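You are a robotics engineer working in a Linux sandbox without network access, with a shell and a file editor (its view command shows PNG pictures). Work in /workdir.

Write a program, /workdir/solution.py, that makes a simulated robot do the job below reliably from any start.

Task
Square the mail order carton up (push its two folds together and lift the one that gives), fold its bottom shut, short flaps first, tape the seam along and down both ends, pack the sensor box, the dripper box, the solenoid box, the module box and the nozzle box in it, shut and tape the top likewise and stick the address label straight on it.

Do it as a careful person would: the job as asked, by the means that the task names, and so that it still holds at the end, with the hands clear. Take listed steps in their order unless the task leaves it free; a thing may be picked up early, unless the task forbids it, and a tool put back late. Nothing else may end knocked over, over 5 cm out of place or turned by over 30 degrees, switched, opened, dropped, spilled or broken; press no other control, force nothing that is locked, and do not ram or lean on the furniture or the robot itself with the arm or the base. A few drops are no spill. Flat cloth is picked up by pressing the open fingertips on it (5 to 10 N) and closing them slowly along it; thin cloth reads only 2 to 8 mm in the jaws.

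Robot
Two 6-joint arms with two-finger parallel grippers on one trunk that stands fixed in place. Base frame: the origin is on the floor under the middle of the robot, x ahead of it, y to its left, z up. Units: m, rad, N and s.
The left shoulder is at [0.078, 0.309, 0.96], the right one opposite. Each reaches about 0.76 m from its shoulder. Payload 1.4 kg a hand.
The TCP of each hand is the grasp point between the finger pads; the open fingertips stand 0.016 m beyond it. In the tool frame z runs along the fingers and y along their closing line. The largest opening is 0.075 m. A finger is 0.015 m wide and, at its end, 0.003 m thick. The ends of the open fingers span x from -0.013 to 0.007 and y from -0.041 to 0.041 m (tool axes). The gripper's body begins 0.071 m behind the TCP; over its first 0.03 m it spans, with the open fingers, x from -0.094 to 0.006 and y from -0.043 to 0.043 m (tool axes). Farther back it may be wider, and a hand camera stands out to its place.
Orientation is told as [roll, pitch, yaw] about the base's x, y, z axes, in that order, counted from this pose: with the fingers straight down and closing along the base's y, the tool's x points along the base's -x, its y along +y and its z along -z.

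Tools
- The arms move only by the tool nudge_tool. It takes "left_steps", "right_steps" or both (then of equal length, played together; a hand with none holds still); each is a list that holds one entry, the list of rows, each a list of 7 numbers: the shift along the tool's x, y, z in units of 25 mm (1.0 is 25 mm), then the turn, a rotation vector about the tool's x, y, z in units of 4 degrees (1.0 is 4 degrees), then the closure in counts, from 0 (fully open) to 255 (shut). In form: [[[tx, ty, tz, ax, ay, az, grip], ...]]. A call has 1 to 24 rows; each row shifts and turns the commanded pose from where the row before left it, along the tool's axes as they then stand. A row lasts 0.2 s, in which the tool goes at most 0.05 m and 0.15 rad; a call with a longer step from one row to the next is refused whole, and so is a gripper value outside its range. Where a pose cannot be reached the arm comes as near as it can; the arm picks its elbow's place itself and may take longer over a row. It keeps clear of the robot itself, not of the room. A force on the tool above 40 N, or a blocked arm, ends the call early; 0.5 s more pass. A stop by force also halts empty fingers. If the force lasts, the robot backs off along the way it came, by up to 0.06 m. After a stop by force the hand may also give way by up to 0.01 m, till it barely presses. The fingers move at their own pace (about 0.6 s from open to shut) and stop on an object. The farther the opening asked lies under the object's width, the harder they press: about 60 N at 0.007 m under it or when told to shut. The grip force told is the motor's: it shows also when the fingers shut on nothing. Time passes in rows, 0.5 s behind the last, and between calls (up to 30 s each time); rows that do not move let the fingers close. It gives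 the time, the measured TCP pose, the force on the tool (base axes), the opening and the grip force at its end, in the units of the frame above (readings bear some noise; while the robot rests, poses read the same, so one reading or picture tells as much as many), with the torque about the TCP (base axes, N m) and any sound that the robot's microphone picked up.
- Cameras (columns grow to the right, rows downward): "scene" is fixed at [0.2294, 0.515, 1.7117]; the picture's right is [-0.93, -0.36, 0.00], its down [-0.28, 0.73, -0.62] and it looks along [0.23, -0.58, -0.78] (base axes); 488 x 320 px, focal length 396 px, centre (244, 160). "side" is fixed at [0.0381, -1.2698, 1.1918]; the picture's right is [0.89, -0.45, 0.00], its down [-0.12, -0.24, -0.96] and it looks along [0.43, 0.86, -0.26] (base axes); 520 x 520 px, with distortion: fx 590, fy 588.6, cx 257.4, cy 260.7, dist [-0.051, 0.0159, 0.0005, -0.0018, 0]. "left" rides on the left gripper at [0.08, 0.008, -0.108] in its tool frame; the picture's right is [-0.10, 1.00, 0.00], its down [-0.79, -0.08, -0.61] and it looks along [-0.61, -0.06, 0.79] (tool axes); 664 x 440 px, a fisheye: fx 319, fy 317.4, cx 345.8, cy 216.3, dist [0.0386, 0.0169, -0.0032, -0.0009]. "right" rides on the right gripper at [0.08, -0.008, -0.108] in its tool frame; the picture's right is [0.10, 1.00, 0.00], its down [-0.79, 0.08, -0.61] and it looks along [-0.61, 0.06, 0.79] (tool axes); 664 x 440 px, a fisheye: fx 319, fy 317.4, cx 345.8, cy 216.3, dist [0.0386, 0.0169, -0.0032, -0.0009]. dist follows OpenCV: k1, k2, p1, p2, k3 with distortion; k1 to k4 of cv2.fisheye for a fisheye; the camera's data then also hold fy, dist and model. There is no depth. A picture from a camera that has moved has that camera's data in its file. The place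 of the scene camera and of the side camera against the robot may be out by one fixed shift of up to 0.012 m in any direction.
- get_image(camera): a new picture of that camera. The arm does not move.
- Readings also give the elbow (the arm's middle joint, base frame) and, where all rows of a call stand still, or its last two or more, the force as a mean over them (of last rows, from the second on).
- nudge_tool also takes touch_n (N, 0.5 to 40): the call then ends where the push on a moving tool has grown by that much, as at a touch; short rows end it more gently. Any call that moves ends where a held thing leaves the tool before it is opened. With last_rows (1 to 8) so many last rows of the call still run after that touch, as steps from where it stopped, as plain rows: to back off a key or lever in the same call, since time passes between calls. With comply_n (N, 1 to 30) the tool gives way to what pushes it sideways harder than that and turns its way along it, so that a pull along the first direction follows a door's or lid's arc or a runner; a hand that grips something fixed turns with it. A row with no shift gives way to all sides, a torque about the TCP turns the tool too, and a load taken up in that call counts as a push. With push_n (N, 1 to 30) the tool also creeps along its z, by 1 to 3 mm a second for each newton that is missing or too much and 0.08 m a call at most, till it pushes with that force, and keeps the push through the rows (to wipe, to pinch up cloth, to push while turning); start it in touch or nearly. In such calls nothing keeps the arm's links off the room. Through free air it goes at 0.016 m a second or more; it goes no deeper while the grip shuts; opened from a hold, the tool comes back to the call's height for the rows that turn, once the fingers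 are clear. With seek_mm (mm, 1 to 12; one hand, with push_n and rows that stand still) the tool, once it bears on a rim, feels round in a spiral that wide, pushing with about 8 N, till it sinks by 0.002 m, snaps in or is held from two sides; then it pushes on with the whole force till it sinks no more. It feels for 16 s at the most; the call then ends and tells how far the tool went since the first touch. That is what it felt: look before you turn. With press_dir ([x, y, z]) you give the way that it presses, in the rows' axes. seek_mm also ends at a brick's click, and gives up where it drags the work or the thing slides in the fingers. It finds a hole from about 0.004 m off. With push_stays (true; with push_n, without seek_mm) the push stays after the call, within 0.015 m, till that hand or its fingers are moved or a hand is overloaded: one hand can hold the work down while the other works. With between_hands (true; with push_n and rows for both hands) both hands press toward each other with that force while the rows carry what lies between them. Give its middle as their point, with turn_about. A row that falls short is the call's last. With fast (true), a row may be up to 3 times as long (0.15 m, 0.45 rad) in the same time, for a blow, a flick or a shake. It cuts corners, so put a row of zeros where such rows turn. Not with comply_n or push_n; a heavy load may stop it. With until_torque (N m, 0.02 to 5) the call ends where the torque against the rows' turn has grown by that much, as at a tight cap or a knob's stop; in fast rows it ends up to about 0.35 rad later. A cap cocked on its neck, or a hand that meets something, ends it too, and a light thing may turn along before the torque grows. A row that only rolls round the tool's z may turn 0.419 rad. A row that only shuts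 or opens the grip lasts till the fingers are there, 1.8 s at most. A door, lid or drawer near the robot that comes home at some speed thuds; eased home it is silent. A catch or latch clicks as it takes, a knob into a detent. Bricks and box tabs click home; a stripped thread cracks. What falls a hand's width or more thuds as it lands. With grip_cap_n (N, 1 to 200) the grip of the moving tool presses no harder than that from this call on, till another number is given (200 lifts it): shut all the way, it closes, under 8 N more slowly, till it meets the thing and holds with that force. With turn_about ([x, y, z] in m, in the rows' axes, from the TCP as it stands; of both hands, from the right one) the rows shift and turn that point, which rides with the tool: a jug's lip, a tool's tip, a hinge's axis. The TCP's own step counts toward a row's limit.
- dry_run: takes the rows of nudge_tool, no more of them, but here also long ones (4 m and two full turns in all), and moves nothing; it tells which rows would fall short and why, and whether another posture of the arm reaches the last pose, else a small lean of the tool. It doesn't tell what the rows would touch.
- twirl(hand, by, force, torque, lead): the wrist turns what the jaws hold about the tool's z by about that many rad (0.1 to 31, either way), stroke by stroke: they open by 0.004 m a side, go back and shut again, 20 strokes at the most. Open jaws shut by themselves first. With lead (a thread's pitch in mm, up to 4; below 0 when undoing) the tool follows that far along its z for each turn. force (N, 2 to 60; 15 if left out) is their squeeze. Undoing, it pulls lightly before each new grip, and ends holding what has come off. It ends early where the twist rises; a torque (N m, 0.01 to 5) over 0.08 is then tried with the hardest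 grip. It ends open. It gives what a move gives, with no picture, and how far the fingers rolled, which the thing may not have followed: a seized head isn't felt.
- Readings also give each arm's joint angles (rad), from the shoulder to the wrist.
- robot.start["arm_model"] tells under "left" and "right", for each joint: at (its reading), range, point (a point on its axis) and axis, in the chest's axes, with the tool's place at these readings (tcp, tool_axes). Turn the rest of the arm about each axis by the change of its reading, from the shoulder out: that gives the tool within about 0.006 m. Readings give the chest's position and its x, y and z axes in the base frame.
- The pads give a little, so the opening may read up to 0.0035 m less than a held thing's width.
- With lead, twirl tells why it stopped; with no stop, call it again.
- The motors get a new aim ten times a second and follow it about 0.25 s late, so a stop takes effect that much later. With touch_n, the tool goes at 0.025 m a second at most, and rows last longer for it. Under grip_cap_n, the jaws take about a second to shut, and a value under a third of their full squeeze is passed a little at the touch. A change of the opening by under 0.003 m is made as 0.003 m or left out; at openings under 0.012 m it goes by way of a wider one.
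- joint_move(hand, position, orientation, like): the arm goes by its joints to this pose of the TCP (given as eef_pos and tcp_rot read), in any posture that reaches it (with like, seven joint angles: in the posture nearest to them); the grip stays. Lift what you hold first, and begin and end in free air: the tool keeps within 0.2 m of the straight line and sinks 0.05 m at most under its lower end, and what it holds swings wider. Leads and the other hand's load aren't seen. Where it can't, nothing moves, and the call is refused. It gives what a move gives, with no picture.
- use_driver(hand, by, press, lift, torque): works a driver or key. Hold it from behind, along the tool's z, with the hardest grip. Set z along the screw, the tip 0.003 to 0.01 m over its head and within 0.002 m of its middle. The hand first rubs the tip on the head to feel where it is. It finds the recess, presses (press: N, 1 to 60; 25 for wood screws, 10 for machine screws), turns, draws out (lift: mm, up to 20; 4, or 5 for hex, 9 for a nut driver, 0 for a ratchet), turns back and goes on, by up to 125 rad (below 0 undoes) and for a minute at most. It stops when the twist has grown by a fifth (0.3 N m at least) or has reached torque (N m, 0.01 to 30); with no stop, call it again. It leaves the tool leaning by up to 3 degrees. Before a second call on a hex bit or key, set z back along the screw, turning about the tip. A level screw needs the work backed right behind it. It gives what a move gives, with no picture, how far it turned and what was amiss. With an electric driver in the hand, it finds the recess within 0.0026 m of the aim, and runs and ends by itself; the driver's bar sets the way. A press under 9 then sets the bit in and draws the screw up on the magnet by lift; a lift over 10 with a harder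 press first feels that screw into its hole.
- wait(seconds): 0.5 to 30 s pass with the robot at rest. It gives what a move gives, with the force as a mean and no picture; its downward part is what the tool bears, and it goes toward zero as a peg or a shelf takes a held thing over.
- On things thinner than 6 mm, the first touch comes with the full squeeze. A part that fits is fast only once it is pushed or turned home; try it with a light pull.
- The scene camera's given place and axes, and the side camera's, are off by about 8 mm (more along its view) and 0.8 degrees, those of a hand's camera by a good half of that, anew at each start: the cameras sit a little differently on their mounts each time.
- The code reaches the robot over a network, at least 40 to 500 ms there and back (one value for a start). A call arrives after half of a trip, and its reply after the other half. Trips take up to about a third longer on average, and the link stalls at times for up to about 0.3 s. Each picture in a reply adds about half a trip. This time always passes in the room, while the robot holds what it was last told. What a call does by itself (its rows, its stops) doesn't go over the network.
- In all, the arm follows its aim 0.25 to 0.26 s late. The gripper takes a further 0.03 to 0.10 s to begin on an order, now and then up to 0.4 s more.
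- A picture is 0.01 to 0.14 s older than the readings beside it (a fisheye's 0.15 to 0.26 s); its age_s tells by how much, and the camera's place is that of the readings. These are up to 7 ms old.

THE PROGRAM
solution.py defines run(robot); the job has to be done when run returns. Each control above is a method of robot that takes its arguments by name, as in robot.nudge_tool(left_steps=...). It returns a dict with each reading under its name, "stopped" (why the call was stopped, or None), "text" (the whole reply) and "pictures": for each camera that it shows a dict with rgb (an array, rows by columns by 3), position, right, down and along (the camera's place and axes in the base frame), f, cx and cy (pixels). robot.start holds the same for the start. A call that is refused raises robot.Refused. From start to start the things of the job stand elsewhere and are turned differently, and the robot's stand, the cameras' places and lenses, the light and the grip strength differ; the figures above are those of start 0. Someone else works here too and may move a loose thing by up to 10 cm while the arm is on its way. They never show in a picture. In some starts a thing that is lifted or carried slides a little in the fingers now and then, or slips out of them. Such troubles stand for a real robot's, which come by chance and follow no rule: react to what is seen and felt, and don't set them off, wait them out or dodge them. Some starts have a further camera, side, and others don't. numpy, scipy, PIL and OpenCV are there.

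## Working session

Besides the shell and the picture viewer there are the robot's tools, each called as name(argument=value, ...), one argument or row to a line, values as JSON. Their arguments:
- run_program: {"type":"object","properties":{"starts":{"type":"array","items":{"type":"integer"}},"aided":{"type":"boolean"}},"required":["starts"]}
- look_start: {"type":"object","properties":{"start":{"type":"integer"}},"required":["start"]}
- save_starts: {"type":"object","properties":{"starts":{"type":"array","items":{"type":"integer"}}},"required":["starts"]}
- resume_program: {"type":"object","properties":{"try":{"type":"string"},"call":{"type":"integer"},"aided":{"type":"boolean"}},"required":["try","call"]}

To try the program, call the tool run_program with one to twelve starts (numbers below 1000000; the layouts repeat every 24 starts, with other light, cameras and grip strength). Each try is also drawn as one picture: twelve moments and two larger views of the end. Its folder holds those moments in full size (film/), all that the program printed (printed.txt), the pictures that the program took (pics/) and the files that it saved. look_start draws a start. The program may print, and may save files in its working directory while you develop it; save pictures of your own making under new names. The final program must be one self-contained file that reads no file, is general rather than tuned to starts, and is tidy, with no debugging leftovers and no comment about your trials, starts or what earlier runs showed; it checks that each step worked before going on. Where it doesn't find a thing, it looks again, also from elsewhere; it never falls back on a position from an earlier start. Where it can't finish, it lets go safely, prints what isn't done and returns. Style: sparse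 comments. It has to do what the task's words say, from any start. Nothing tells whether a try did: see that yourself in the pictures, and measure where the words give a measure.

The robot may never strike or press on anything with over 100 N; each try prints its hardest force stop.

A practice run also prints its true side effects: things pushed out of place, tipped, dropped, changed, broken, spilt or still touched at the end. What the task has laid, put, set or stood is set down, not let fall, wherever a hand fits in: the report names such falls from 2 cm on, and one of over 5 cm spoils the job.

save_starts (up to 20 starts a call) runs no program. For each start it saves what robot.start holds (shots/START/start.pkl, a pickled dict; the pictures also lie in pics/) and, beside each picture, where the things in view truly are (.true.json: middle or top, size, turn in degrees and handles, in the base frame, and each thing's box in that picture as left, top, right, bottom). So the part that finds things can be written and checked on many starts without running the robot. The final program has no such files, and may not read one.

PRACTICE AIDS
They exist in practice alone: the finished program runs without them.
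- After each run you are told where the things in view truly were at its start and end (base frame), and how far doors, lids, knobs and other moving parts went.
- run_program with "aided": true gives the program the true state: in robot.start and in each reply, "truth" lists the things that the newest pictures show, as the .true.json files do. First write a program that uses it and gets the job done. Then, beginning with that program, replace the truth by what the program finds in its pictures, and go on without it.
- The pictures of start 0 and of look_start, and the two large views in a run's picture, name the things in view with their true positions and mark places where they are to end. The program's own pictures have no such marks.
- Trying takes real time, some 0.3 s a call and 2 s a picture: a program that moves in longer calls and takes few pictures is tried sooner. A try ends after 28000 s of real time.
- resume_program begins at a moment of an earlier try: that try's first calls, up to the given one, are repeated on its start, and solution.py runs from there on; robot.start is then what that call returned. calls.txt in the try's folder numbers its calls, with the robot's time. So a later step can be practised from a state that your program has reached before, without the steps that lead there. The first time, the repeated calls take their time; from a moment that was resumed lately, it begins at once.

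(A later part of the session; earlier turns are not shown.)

```bash
cd /workdir && cat src/base.py src/kin.py src/cam.py src/carton.py src/arm.py
```

```text
import itertools
import math

import cv2
import numpy as np
from scipy.optimize import least_squares
from scipy.spatial.transform import Rotation as Rot

D2R = math.pi / 180
EX, EY, EZ = np.eye(3)
DOWN = np.diag([-1.0, 1.0, -1.0])


class Failed(Exception):
    pass


def norm(v):
    return np.linalg.norm(v, axis=-1)


def unit(v):
    v = np.asarray(v, float)
    return v / norm(v)[..., None]


def rotv(v):
    return cv2.Rodrigues(np.asarray(v, float))[0]


def logr(R):
    return Rot.from_matrix(R).as_rotvec()


def turn(axis, angle):
    angle = np.asarray(angle, float)
    R = np.zeros(angle.shape + (3, 3))
    i, j = (axis + 1) % 3, (axis + 2) % 3
    R[..., axis, axis] = 1
    R[..., i, i] = R[..., j, j] = np.cos(angle)
    R[..., j, i] = np.sin(angle)
    R[..., i, j] = -R[..., j, i]
    return R


def rx(a):
    return turn(0, a)


def ry(a):
    return turn(1, a)


def rz(a):
    return turn(2, a)


def pose(p, R=np.eye(3)):
    p = np.asarray(p, float)
    T = np.zeros(np.broadcast_shapes(p.shape[:-1], R.shape[:-2]) + (4, 4))
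    T[..., :3, :3], T[..., :3, 3], T[..., 3, 3] = R, p, 1
    return T


def inv(T):
    R = np.swapaxes(T[..., :3, :3], -1, -2)
    return pose(-(R @ T[..., :3, 3:])[..., 0], R)


def apply(T, p):
    return np.asarray(p, float) @ T[:3, :3].T + T[:3, 3]


def small(x):
    return pose(x[:3], rotv(x[3:6]))


def between(A, B, t):
    return pose(A[:3, 3] + (B[:3, 3] - A[:3, 3]) * t, A[:3, :3] @ rotv(logr(A[:3, :3].T @ B[:3, :3]) * t))


def apart(A, B):
    return norm(A[:3, 3] - B[:3, 3]), norm(logr(A[:3, :3].T @ B[:3, :3]))


def wrap(a, period=2 * math.pi):
    return (a + period / 2) % period - period / 2


def grid(*axes):
    return np.array(list(itertools.product(*axes)), float).T


# ---------------------------------------------------------------- kinematics
SIDE = {"left": 1.0, "right": -1.0}
UPPER, FORE, FORE_UP, WRIST, HAND, HAND_OFF, TIP = 0.264, 0.245, 0.06, 0.074, 0.1663, 0.044, 0.016
Q_LO = np.array([-2.5, -1.536, -1.30, -3.107, -1.536, -2.059])
Q_HI = np.array([2.5, 2.059, 1.484, -0.035, 1.536, 2.059])


def joints_of(hand, angles):
    a, s = angles, -SIDE[hand]
    return np.array([s * a[0], a[1], a[3] - math.pi / 2, a[4] - math.pi / 2, s * (a[5] - math.pi / 2), s * a[6]])


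def chain(hand, q):
    """Points on the six joint axes, the axes, and the tool pose."""
    R0 = rz(q[..., 0])
    R1 = R0 @ ry(q[..., 1])
    R2 = R1 @ ry(q[..., 2])
    R3 = R2 @ ry(q[..., 3])
    R = R3 @ rx(-q[..., 4]) @ rz(-q[..., 5]) @ DOWN
    p0 = np.array([0.06, 0.3 * SIDE[hand], 0.96]) + 0 * R0[..., 0]
    p1 = p0 + 0.02 * R0[..., 0]
    p2 = p1 + UPPER * R1[..., 2]
    p3 = p2 + FORE * R2[..., 0] + FORE_UP * R2[..., 2]
    p4 = p3 - WRIST * R3[..., 2]
    n = R0[..., 1]
    return (np.stack([p0, p1, p2, p3, p4, p4], -2), np.stack([R0[..., 2], n, n, n, -R3[..., 0], R[..., 2]], -2),
            pose(p4 + HAND * R[..., 2] + HAND_OFF * R[..., 0], R))


def fk(hand, q):
    return chain(hand, q)[2]


def ik(hand, T):
    """Joint angles for a tool pose, and how much farther the arm could stretch."""
    R = T[..., :3, :3]
    w = T[..., :3, 3] - HAND * R[..., 2] - HAND_OFF * R[..., 0] - [0.06, 0.3 * SIDE[hand], 0.96]
    q0 = np.arctan2(w[..., 1], w[..., 0])
    M = rz(-q0) @ R @ DOWN
    tilt = wrap(np.arctan2(M[..., 0, 2], M[..., 2, 2]) + 1) - 1
    q4 = np.arcsin(np.clip(M[..., 1, 2], -1, 1))
    q5 = -np.arctan2(M[..., 1, 0], M[..., 1, 1])
    r = np.hypot(w[..., 0], w[..., 1]) - 0.02 + WRIST * np.sin(tilt)
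    z = w[..., 2] + WRIST * np.cos(tilt)
    fore, d = math.hypot(FORE, FORE_UP), np.hypot(r, z)
    bend = np.arccos(np.clip((d * d - UPPER ** 2 - fore ** 2) / (2 * UPPER * fore), -1, 1))
    q1 = np.arctan2(r, z) - np.arctan2(fore * np.sin(bend), UPPER + fore * np.cos(bend))
    q2 = bend - math.atan2(FORE, FORE_UP)
    return np.stack([q0, q1, q2, tilt - q1 - q2, q4, q5], -1), UPPER + fore - d


def frame(z, x=None, y=None):
    """Tool axes with the fingers along z and the x (or y) axis as near as can be to the given one."""
    z = unit(z)
    y = unit(np.cross(z, x if y is None else np.cross(y, z)))
    z = z + 0 * y
    return np.stack([np.cross(y, z), y, z], -1)


def aimed(heading, lean, roll=0.0):
    """Tool axes that lean from straight down toward a heading, rolled from the camera's being underneath."""
    return rz(heading) @ ry(-np.asarray(lean, float)) @ DOWN @ rz(roll)


def tip_pose(tip, R):
    return pose(np.asarray(tip, float) - TIP * R[..., 2], R)


# ---------------------------------------------------------------- cameras
class View:
    """One picture with its camera model; T is the camera's pose (x right, y down, z along)."""

    def __init__(self, pic):
        self.rgb = pic["rgb"]
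        self.h, self.w = self.rgb.shape[:2]
        self.f = np.array([pic["f"], pic.get("fy", pic["f"])], float)
        self.c = np.array([pic["cx"], pic["cy"]], float)
        self.model = pic.get("model")
        self.dist = np.array(pic.get("dist", [0] * 5), float)
        u, _, vt = np.linalg.svd(np.array([pic["right"], pic["down"], pic["along"]], float).T)
        self.T = pose(pic["position"], u @ vt)

    def _bend(self, th):
        k, t2 = self.dist, th * th
        return th * (1 + t2 * (k[0] + t2 * (k[1] + t2 * (k[2] + t2 * k[3]))))

    def project(self, pts, T=None):
        T = self.T if T is None else T
        p = (np.asarray(pts, float) - T[:3, 3]) @ T[:3, :3]
        if self.model == "fisheye":
            r = np.hypot(p[..., 0], p[..., 1]) + 1e-12
            xy = p[..., :2] * (self._bend(np.minimum(np.arctan2(r, p[..., 2]), 1.7)) / r)[..., None]
        else:
            xy = p[..., :2] / np.maximum(p[..., 2:], 1e-3)
            r2 = np.minimum((xy ** 2).sum(-1, keepdims=True), 2.0)
            xy = xy * (1 + r2 * (self.dist[0] + r2 * self.dist[1]))
        return xy * self.f + self.c

    def rays(self, uv):
        xy = (np.asarray(uv, float) - self.c) / self.f
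        if self.model == "fisheye":
            rd = np.linalg.norm(xy, axis=-1, keepdims=True) + 1e-12
            th = rd.copy()
            for _ in range(8):
                th = th * rd / self._bend(th)
            d = np.concatenate([xy / rd * np.sin(th), np.cos(th)], -1)
        else:
            und = xy
            for _ in range(5):
                r2 = (und ** 2).sum(-1, keepdims=True)
                und = xy / (1 + r2 * (self.dist[0] + r2 * self.dist[1]))
            d = np.concatenate([und, np.ones_like(und[..., :1])], -1)
            d /= np.linalg.norm(d, axis=-1, keepdims=True)
        return d @ self.T[:3, :3].T

    def on_plane(self, uv, z):
        d = self.rays(uv)
        return self.T[:3, 3] + d * ((z - self.T[2, 3]) / np.minimum(d[..., 2:], -1e-3))

    def sample(self, img, uv, border=0):
        uv = np.asarray(uv, np.float32)
        flat = uv.reshape(-1, 2) if uv.ndim != 3 else None
        m = uv if flat is None else flat[None]
        out = cv2.remap(img, m[..., 0], m[..., 1], cv2.INTER_LINEAR, borderValue=(border,) * 3)
        return out if flat is None else out[0].reshape(uv.shape[:-1] + img.shape[2:])


# ---------------------------------------------------------------- the carton's shape
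TABLE = 0.74
LONG, WIDE, CARD = 0.24, 0.17, 0.0035
HIGH_LONG, HIGH_SHORT, FLAP, SLOT = 0.0505, 0.047, 0.0865, 0.002
WALLS = ("front", "right", "back", "left")


def wall_frames(shear):
    """Wall frames in the carton's frame: x from bottom to top, z inward, origin on the card's mid-plane."""
    c, s = math.cos(shear), math.sin(shear)
    corners = np.array([[0, LONG / 2, 0], [0, -LONG / 2, 0], [0, -LONG / 2 - WIDE * c, WIDE * s],
                        [0, LONG / 2 - WIDE * c, WIDE * s]]) + [0, 0, CARD / 2]
    frames = []
    for i, turn in enumerate((0, -shear, math.pi, math.pi - shear)):
        R = rx(turn)
        frames.append(pose((corners[i] + corners[(i + 1) % 4]) / 2 - R[:, 2] * CARD / 2, R))
    return frames


def carton_plates(T, shear, bottom, top):
    """Poses and half sizes of the four walls, the four bottom flaps and the four top flaps."""
    poses, halves = [None] * 12, [None] * 12
    for i, W in enumerate(wall_frames(shear)):
        W = T @ W
        high, half = (HIGH_SHORT, WIDE / 2) if i % 2 else (HIGH_LONG, LONG / 2)
        poses[i], halves[i] = W, (high, half, CARD / 2)
        for k, end, angle in ((4, -1, bottom[i]), (8, 1, top[i])):
            R = ry(-end * angle)
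            poses[k + i] = W @ pose(np.array([end * high, 0, 0]) + end * FLAP / 2 * R[:, 0], R)
            halves[k + i] = (FLAP / 2, half - SLOT, CARD / 2)
    return np.array(poses), np.array(halves)


class Carton:
    """Its frame lies in the front wall: x runs from bottom to top, y along the seams, z toward the back wall."""

    def __init__(self, T, shear=2 * D2R, flaps=np.zeros((2, 4))):
        self.T, self.shear, self.flaps = T, shear, np.array(flaps, float)

    def but(self, **changes):
        return Carton(**{"T": self.T, "shear": self.shear, "flaps": self.flaps, **changes})

    def plates(self):
        return carton_plates(self.T, self.shear, *self.flaps)

    def boxes(self, without=()):
        return [box for i, box in enumerate(zip(*self.plates())) if i not in without]

    @property
    def middle(self):
        return self.T @ pose([0, -WIDE / 2 * math.cos(self.shear), CARD / 2 + WIDE / 2 * math.sin(self.shear)])

    def folded(self, end, walls, angle):
        flaps = self.flaps.copy()
        flaps[end, list(walls)] = angle
        return self.but(flaps=flaps)

    def on_flap(self, end, wall, radius, along=0.0, off=0.0):
        """A point on the outer face of a flap, counted from its crease."""
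        return apply(self.plates()[0][4 + 4 * end + wall], [(2 * end - 1) * (radius - FLAP / 2), along, -CARD / 2 - off])

    @property
    def upper(self):
        return int(self.T[2, 0] > 0)

    def moved(self, M):
        self.T = M @ self.T


def hit_depth(origin, dirs, poses, halves):
    """Distance along each ray to each box (inf where it misses)."""
    o = np.einsum("bij,bi->bj", poses[:, :3, :3], origin - poses[:, :3, 3])
    d = np.einsum("ni,bij->nbj", dirs, poses[:, :3, :3])
    d = np.where(np.abs(d) < 1e-9, 1e-9, d)
    a, b = (-halves - o) / d, (halves - o) / d
    near, far = np.minimum(a, b).max(-1), np.maximum(a, b).min(-1)
    return np.where((near <= far) & (far > 0), np.maximum(near, 0), np.inf)


def edge_samples(halves, step):
    """Points along the boxes' edges: box index, place and direction in the box's frame."""
    idx, pts, dirs = [], [], []
    for b, h in enumerate(halves):
        for a in range(3):
            if h[a] < 0.005:
                continue
            n = max(2, int(2 * h[a] / step))
            for s1 in (-1, 1):
                for s2 in (-1, 1):
                    p = np.zeros((n, 3))
                    p[:, a] = (np.arange(n) + 0.5) / n * 2 - 1
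                    p[:, (a + 1) % 3], p[:, (a + 2) % 3] = s1, s2
                    pts.append(p * h)
                    dirs.append(np.tile(np.eye(3)[a], (n, 1)))
                    idx += [b] * n
    return np.array(idx), np.vstack(pts), np.vstack(dirs)


def place(poses, idx, pts):
    return np.einsum("nij,nj->ni", poses[idx, :3, :3], pts) + poses[idx, :3, 3]


def outline(view, poses, halves, step=0.008):
    """Edge samples that lie on the boxes' silhouette in this view, with their outward picture normals."""
    idx, pts, dirs = edge_samples(halves, step)
    P = place(poses, idx, pts)
    uv = view.project(P)
    tan = view.project(place(poses, idx, pts + dirs * 0.002)) - uv
    size = np.linalg.norm(tan, axis=1)
    keep = (uv[:, 0] > 6) & (uv[:, 0] < view.w - 7) & (uv[:, 1] > 6) & (uv[:, 1] < view.h - 7) & (size > 0.15)
    idx, pts, uv, tan = idx[keep], pts[keep], uv[keep], tan[keep] / size[keep, None]
    n = np.stack([-tan[:, 1], tan[:, 0]], 1)
    eye = view.T[:3, 3]

    def covered(off):
        return np.isfinite(hit_depth(eye, view.rays(uv + n * off), poses, halves)).any(1)

    plus, minus = covered(0.1) | covered(3.0), covered(-0.1) | covered(-3.0)
    keep = plus != minus
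    n[plus] *= -1
    return idx[keep], pts[keep], uv[keep], n[keep]


# ---------------------------------------------------------------- arms
LEADS = np.array([[0.0] * 6, [0.006, 0.025, 0.017, 0.022, 0.018, 0.016], [-0.006, -0.028, -0.027, -0.023, -0.018, -0.016]])
FINE = np.array([0.0015, 0.0015, 0.002, 0.003, 0.004, 0.006])
STIFF = np.array([80.0, 80.0, 80.0, 10.0, 10.0, 10.0])
# calibration: joint zeros, camera mount, sag per N m, gear play, arm mount
CAL_MEAN = np.r_[np.zeros(12), 0, 0.0004, 0.0004, 0.008, 0.012, 0, -0.003, -0.001, -0.0006, -0.0013, -0.0017, -0.0015,
                 0, 0, -0.003, -0.002, -0.015, 0]
CAL_SIGMA = np.r_[0.008, 0.02, 0.025, 0.05, 0.035, 0.06, [0.003] * 3, [0.005] * 3, 1e-4, 0.0008, 0.001, 0.002, 0.003,
                  1e-4, [0.0007] * 6, [0.012] * 2, 0.005, 0.004, 0.008, 0.002]
# spheres (x, y, z, radius) that fill a finger, counted from its pad, and the rest of the hand
FINGER = np.array([[0, 0.002, 0.012, 0.004], [-0.003, 0.003, -0.002, 0.007], [-0.008, 0.006, -0.02, 0.011],
                   [-0.014, 0.008, -0.037, 0.014], [-0.009, 0.011, -0.055, 0.014], [-0.036, 0.008, -0.052, 0.015],
                   [-0.06, 0.006, -0.058, 0.012], [-0.084, 0.004, -0.061, 0.010]])
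FINGER_HULL = np.array([[x, y * w, -0.074] for x, w in ((0.005, 0.024), (-0.094, 0.01)) for y in (-1, 1)])
PALM = np.array([[x, y, -0.083, 0.02] for x in (-0.012, -0.044, -0.076) for y in (-0.026, 0.026)]
                + [[-0.044, 0, z, 0.033] for z in (-0.11, -0.14, -0.172)]
                + [[0.01, 0, -0.13, 0.01], [0.045, 0, -0.128, 0.01], [0.088, 0, -0.122, 0.02]])
TRUNK = [(pose([0.045, 0, 0.865]), np.array([0.13, 0.425, 0.045])), (pose([-0.04, 0, 1.3]), np.array([0.05, 0.05, 0.45]))]


def camera_mount(hand):
    s = SIDE[hand]
    along = unit([-0.609, -0.0595 * s, 0.791])
    return pose([0.0797, 0.0083 * s, -0.108], frame(along, x=[-0.0975 * s, 0.9952, 0.0005]))


def load_torques(points, axes, at, force):
    return (np.cross(axes, at[..., None, :] - points) * force).sum(-1)


def weight_torques(hand, q, load=None):
    """Joint torques from the arm's own weight and from a held load (mass, place in the tool's frame)."""
    pts, axes, T = chain(hand, q)
    p1, p2, p3, p4 = np.moveaxis(pts, -2, 0)[1:5]
    parts = [(1, (p1 + p2) / 2, 1.0), (2, p2 * 0.55 + p3 * 0.45, 1.0), (3, (p3 + p4) / 2, 0.45), (4, p4, 0.4),
             (5, p4 + T[..., :3, 2] * 0.07, 0.65)]
    if load:
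        parts.append((5, T[..., :3, 3] + T[..., :3, :3] @ load[1], load[0]))
    return sum(load_torques(pts, axes, p, -9.81 * m * EZ) * (np.arange(6) <= j) for j, p, m in parts)


def arm_mount(hand, cal):
    base = pose([0.06, 0.3 * SIDE[hand], 0.92])
    return base @ small(cal[24:30]) @ inv(base)


def true_pose(hand, cal, q, tau, play):
    return arm_mount(hand, cal) @ fk(hand, q + cal[:6] + cal[12:18] * tau + cal[18:24] * play)


class Arm:
    def __init__(self, hand):
        self.hand, self.side = hand, SIDE[hand]
< truncated lines 397-401 >
...int = TIP * EZ
        self.q = self.q_cmd = self.goal = None
        self.play, self.way = np.zeros(6), np.zeros(6, int)
        self.leads = LEADS.copy()
        self.force = np.zeros(3)

    def read(self, reply):
        q = joints_of(self.hand, reply[self.hand + "_joint angles"])
        if self.q is not None:
            self.play = np.clip(self.play + (q - self.q) / 0.004, -1, 1)
        self.q = q
        self.gap = reply[self.hand + "_finger_gap"]
        self.force = np.array(reply[self.hand + "_contact_force"])

    def state(self):
        return self.q, weight_torques(self.hand, self.q, self.load) + self.push_torques(self.q), self.play

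    def push_torques(self, q):
        if self.push is None:
            return 0.0
        pts, axes, T = chain(self.hand, q)
        return load_torques(pts, axes, T[..., :3, 3] + T[..., :3, :3] @ self.point, -self.push)

    def at(self, q):
        return true_pose(self.hand, self.cal, q, weight_torques(self.hand, q, self.load), 0.0)

    @property
    def T(self):
        return true_pose(self.hand, self.cal, *self.state())

    @property
    def tip(self):
        return apply(self.T, TIP * EZ)

    @property
    def mount(self):
        return camera_mount(self.hand) @ small(self.cal[6:12])

    def heading(self, p):
        return math.atan2(p[1] - self.base[1], p[0] - self.base[0])

    def solve(self, T):
        """Joint readings at which the tool truly has this pose, and their margin to the limits."""
        q, stretch = ik(self.hand, inv(arm_mount(self.hand, self.cal)) @ T)
        q = q - self.cal[:6] - self.cal[12:18] * (weight_torques(self.hand, q, self.load) + self.push_torques(q))
        return q, np.minimum(np.minimum(q - Q_LO, Q_HI - q).min(-1), 8 * (stretch - 0.004))

    def body(self, q, gap=None):
        """Centres and radii of spheres that fill the arm and what it holds; the fingertips come first."""
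        pts, axes, T = chain(self.hand, q + self.cal[:6])
        finger = FINGER + [0, (self.gap if gap is None else gap) / 2, 0, 0]
        local = [np.stack([finger, finger * [1, -1, 1, 1]], 1).reshape(-1, 4), PALM]
        local = np.vstack(local + ([] if self.held is None else [self.held]))
        p1, p2, p3, p4 = np.moveaxis(pts, -2, 0)[1:5]
        knee = p2 + FORE_UP * unit(np.cross(p3 - p2, axes[..., 1, :]))
        links = [(p4 - 0.062 * axes[..., 4, :], 0.042), (p3, 0.046), (p2, 0.056), (knee, 0.046)]
        links += [(p3 + (knee - p3) * t, 0.032) for t in (0.2, 0.4, 0.6, 0.8)]
        links += [(p1 + (p2 - p1) * t, 0.045) for t in (0.25, 0.5, 0.75)]
        centres = np.concatenate([local[:, :3] @ np.swapaxes(T[..., :3, :3], -1, -2) + T[..., None, :3, 3],
                                  np.stack([p for p, _ in links], -2)], -2)
        return apply(arm_mount(self.hand, self.cal), centres), np.r_[local[:, 3], [r for _, r in links]]

    def commands(self, qs):
        """Motor aims that lead the wanted joint path by the friction's lag and by the give under load and push."""
        qs = np.array(qs)
        give = (weight_torques(self.hand, qs, self.load) - weight_torques(self.hand, qs) + self.push_torques(qs)) / STIFF
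        leads, here = [], self.q
        for q in qs:
            moves = np.abs(q - here) > FINE
            self.way = np.where(moves, np.sign(q - here), self.way).astype(int)
            here = np.where(moves, q, here)
            leads.append(self.leads[self.way, np.arange(6)])
        self.wanted = qs[-1]
        return np.clip(qs + leads - give, Q_LO + 0.005, Q_HI - 0.005)

    def learn(self, gain):
        """Corrects the leads by what a move through free air has left over."""
        self.leads[self.way, np.arange(6)] += gain * np.clip(self.wanted - self.q, -0.02, 0.02)
        self.leads = np.clip(self.leads, LEADS - 0.025, LEADS + 0.025)

    @property
    def miss(self):
        return norm(apply(self.T, self.point) - apply(self.goal, self.point))


def closure(gap):
    return float(np.clip(255 * (1 - gap / 0.075), 0, 255))


def between_joints(a, b, t):
    return a + (b - a) * t


def box_distance(points, boxes):
    """Signed distance from points to the nearest of the boxes, given as pairs of pose and half sizes."""
    best = np.full(points.shape[:-1], 1.0)
    for T, half in boxes:
        d = np.abs((points - T[:3, 3]) @ T[:3, :3]) - half
        best = np.minimum(best, norm(np.maximum(d, 0)) + np.minimum(d.max(-1), 0))
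    return best


class Robot:
    """Moves both arms along paths of true tool poses."""

    def __init__(self, link):
        self.link = link
        self.left, self.right = Arm("left"), Arm("right")
        self.arms = (self.left, self.right)
        self.rng = np.random.default_rng(0)
        self.read(link.start)

    def other(self, arm):
        return self.right if arm is self.left else self.left

    def read(self, reply):
        for arm in self.arms:
            arm.read(reply)
        return reply

    def sync(self, arm):
        T = fk(arm.hand, np.clip(arm.q, Q_LO + 0.01, Q_HI - 0.01))
        angles = Rot.from_matrix(T[:3, :3] @ DOWN).as_euler("xyz")
        self.read(self.link.joint_move(hand=arm.hand, position=T[:3, 3].tolist(), orientation=angles.tolist()))
        arm.q_cmd, arm.goal = ik(arm.hand, T)[0], arm.T

    def play(self, paths, hold=1, grips=None):
        """Plays joint paths of equal length, one entry a row; tells whether the robot got through."""
        aims = {arm: np.vstack([arm.q_cmd, arm.commands(qs)]) for arm, qs in paths.items()}
        count = len(next(iter(aims.values())))
        parts = np.ones(count - 1)
        for arm, qs in aims.items():
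            T = fk(arm.hand, qs)
            D = inv(T[:-1]) @ T[1:]
            parts = np.maximum(parts, np.ceil(np.maximum(norm(D[:, :3, 3]) / 0.044, norm(logr(D[:, :3, :3])) / 0.13)))
        at = np.r_[np.concatenate([i + np.arange(n) / n for i, n in enumerate(parts)]), [count - 1] * (hold + 1)]
        rows = {}
        for arm, qs in aims.items():
            aims[arm] = np.array([np.interp(at, np.arange(count), joint) for joint in qs.T]).T
            T = fk(arm.hand, aims[arm])
            D = inv(T[:-1]) @ T[1:]
            rows[arm] = np.c_[D[:, :3, 3] / 0.025, logr(D[:, :3, :3]) / (4 * D2R), np.full(len(D), arm.grip)]
            if grips and arm in grips:
                rows[arm][-hold - 2:, 6] = arm.grip = closure(grips[arm])
        for k in range(0, len(at) - 1, 24):
            reply = self.read(self.link.nudge_tool(**{a.hand + "_steps": [rows[a][k:k + 24].tolist()] for a in rows}))
            for arm in rows:
                arm.q_cmd = aims[arm][k + 1:k + 25][-1]
            if reply["stopped"] or "short" in reply["text"]:
                print("stopped:", reply["stopped"], [l[:200] for l in reply["text"].split("\n") if "short" in l])
                for arm in rows:
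                    self.sync(arm)
                return False
        return True

    def follow(self, ways, speed=0.12, hold=1, grips=None):
        """Moves through tool poses on straight lines; two hands go through their lists in step."""
        ways = {arm: [arm.goal, *np.reshape(w, (-1, 4, 4))] for arm, w in ways.items()}
        poses = {arm: [] for arm in ways}
        for i in range(1, max(len(w) for w in ways.values())):
            legs = {arm: (w[min(i, len(w)) - 1], w[min(i, len(w) - 1)]) for arm, w in ways.items()}
            n = max(1, *(math.ceil(max(d, a / 4) / speed / 0.2 - 0.1) for d, a in (apart(*g) for g in legs.values())))
            for arm, (A, B) in legs.items():
                poses[arm] += [between(A, B, (k + 1) / n) for k in range(n)]
        paths = {}
        for arm, w in poses.items():
            paths[arm], margin = arm.solve(np.array(w))
            if margin.min() < -0.2:
                raise Failed("a pose is out of the %s arm's reach" % arm.hand)
            if margin.min() < 0: print('   reach', arm.hand, margin.min().round(2), paths[arm][margin.argmin()])  #dev
        for arm, w in ways.items():
            arm.goal = w[-1]
        return self.play(paths, hold, grips)

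    def settle(self, *arms, hold=2):
        """Takes up what is left between the tools and their goals."""
        return self.play({arm: [arm.solve(arm.goal)[0]] for arm in arms}, hold)

    def refine(self, *arms, within=0.0015):
        """Brings tools that touch nothing close to their goals."""
        for _ in range(3):
            arms = [arm for arm in arms if arm.miss > within]
            if not arms:
                break
            for arm in arms:
                arm.learn(0.8)
            self.settle(*arms, hold=1)

    def jaws(self, gaps, **options):
        for arm, gap in gaps.items():
            arm.grip = closure(gap)
        self.read(self.link.nudge_tool(**{a.hand + "_steps": [[[0.0] * 6 + [a.grip]] * 2] for a in gaps}, **options))

    def clearance(self, arm, q, avoid, touch=(), gap=None, partner=True):
        """Room between the arm and the boxes to avoid, those that its fingertips may touch, and the other arm."""
        centres, radii = arm.body(q, gap)
        room = (box_distance(centres, avoid) - radii).min(-1)
        if len(avoid):
            room = np.minimum(room, (box_distance(centres[..., :-3, :], TRUNK) - radii[:-3]).min(-1))
        room = np.minimum(room, (box_distance(centres[..., 4:, :], touch) - radii[4:]).min(-1) + 0.006)
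        if partner is not False:
            other = self.other(arm)
            far, size = other.body(other.q if partner is True else partner)
            d = (centres ** 2).sum(-1)[..., None] + (far ** 2).sum(-1) - 2 * centres @ far.T
            room = np.minimum(room, (np.sqrt(np.maximum(d, 0)) - size - radii[:, None]).min((-1, -2)) - 0.01)
        return room

    def rate(self, arm, options, avoid, touch=(), gap=None, partner=True, keep=600, cost=0.0):
        """Scores rows of tool poses by their worst joint margin and room; 1 is ample, below 0 won't do."""
        q, margin = arm.solve(options)
        score = np.minimum(margin.min(-1) / 0.2, 1)
        best = np.argsort(cost - score)[:keep]
        best = best[score[best] > -0.5]
        room = np.full(len(score), -9.0)
        room[best] = self.clearance(arm, q[best], avoid, touch, gap, partner).min(-1) / 0.015
        return np.where(score > -0.5, np.minimum(score, room), score - 9)

    def choose(self, arm, options, avoid, touch=(), gap=None, partner=True, cost=0.0, what="a move"):
        score = self.rate(arm, options, avoid, touch, gap, partner, cost=cost)
        k = np.argmax(score - cost - 10 * (score < -0.3))
        if score[k] < 0.6: print('   tight', what, arm.hand, score[k].round(2), arm.solve(options[k])[1].min().round(2))  #dev
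        if score[k] < -0.3:
            raise Failed("the %s arm has no posture for %s" % (arm.hand, what))
        return k

    def thread(self, arm, options, avoid, touch, gap, partner=None, cost=0.0, what="a move"):
        """Picks one tool pose for each waypoint, so that all have room and each lies near the one before."""
        layers = []
        for k, poses in enumerate(options):
            score = self.rate(arm, poses[:, None], avoid[k], touch[k], gap, False if partner is None else partner[k], 900)
            price = np.broadcast_to(cost, options.shape[:2])[k] + 2 * (1 - score) ** 2
            best = np.argsort(price)[:400]
            q, total, back = arm.solve(poses[best])[0], price[best], None
            if layers:
                step = ((q[:, None] - layers[-1][1]) ** 2).sum(-1)
                sums = layers[-1][2] + 2 * step + 4 * step ** 2
                total, back = total + sums.min(1), sums.argmin(1)
            layers.append((best, q, total, back, score[best]))
        i, way, worst = layers[-1][2].argmin(), [], 1.0
        for poses, (best, _, _, back, score) in zip(options[::-1], layers[::-1]):
            way.append(poses[best[i]])
            worst, i = min(worst, score[i]), i if back is None else back[i]
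        if worst < 0.3: print('   tight', what, arm.hand, round(worst, 2))  #dev
        if worst < -0.4:
            raise Failed("the %s arm has no posture for %s" % (arm.hand, what))
        return np.array(way[::-1])

    def route(self, arm, end, avoid, gap):
        """Joint waypoints to the end that keep clear of things, from two trees grown toward each other."""
        ends = np.array([arm.q, end])
        own = self.clearance(arm, ends, avoid, gap=gap)

        def advance(a, b):
            qs = a + (b - a) * np.linspace(0, 1, 3 + int(np.abs(b - a).max() / 0.05))[:, None]
            near = np.abs(qs[:, None] - ends).max(-1)
            need = np.minimum(room, (np.minimum(own, room) - 0.003 + 0.04 * near).min(-1))
            blocked = np.flatnonzero(self.clearance(arm, qs, avoid, gap=gap) < need)
            return (b, True) if not len(blocked) else (qs[max(0, blocked[0] - 2)], False)

        def extend(tree, q):
            parent = min(tree, key=lambda node: norm(node[-1] - q))
            q, arrived = advance(parent[-1], q)
            if arrived or norm(q - parent[-1]) > 0.05:
                tree.append(parent + [q])
                return tree[-1], arrived
            return parent, False

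        for room in (0.025, 0.016, 0.009):
            if advance(*ends)[1]:
                return [end]
            trees = [[[q]] for q in ends]
            for i in range(300):
                side = i % 2
                q = between_joints(ends[side], ends[1 - side], self.rng.random() ** 2)
                q = q + self.rng.normal(size=6) * [0.3, 0.4, 0.4, 0.4, 0.3, 0.3] + [0, -0.3, 0, 0, 0, 0]
                first = extend(trees[side], np.clip(q, Q_LO + 0.1, Q_HI - 0.1))[0]
                second, met = extend(trees[1 - side], first[-1])
                if met:
                    path = (first + second[-2::-1])[::1 - 2 * side]
                    for _ in range(40):
                        (j, s), (k, t) = (divmod(x, 1) for x in np.sort(self.rng.random(2)) * (len(path) - 1))
                        j, k = int(j), int(k)
                        a, b = between_joints(*path[j:j + 2], s), between_joints(*path[k:k + 2], t)
                        if k > j and advance(a, b)[1]:
                            path = path[:j + 1] + [a, b] + path[k + 1:]
                    return path[1:]
        raise Failed("the %s arm finds no free way" % arm.hand)

    def go(self, arm, T, avoid, gap=None, pace=0.13, hold=1):
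        """Moves to a tool pose by the joints, round whatever is in the way."""
        end = np.clip(arm.solve(T)[0], Q_LO + 0.02, Q_HI - 0.02)
        path = np.array([arm.q] + self.route(arm, end, avoid, arm.gap))
        length = np.r_[0, np.cumsum(np.abs(np.diff(path, axis=0)).max(-1) + 1e-6)]
        at = np.linspace(0, length[-1], math.ceil(length[-1] / pace) + 1)[1:]
        arm.goal = T
        return self.play({arm: np.array([np.interp(at, length, joint) for joint in path.T]).T}, hold,
                         None if gap is None else {arm: gap})
```

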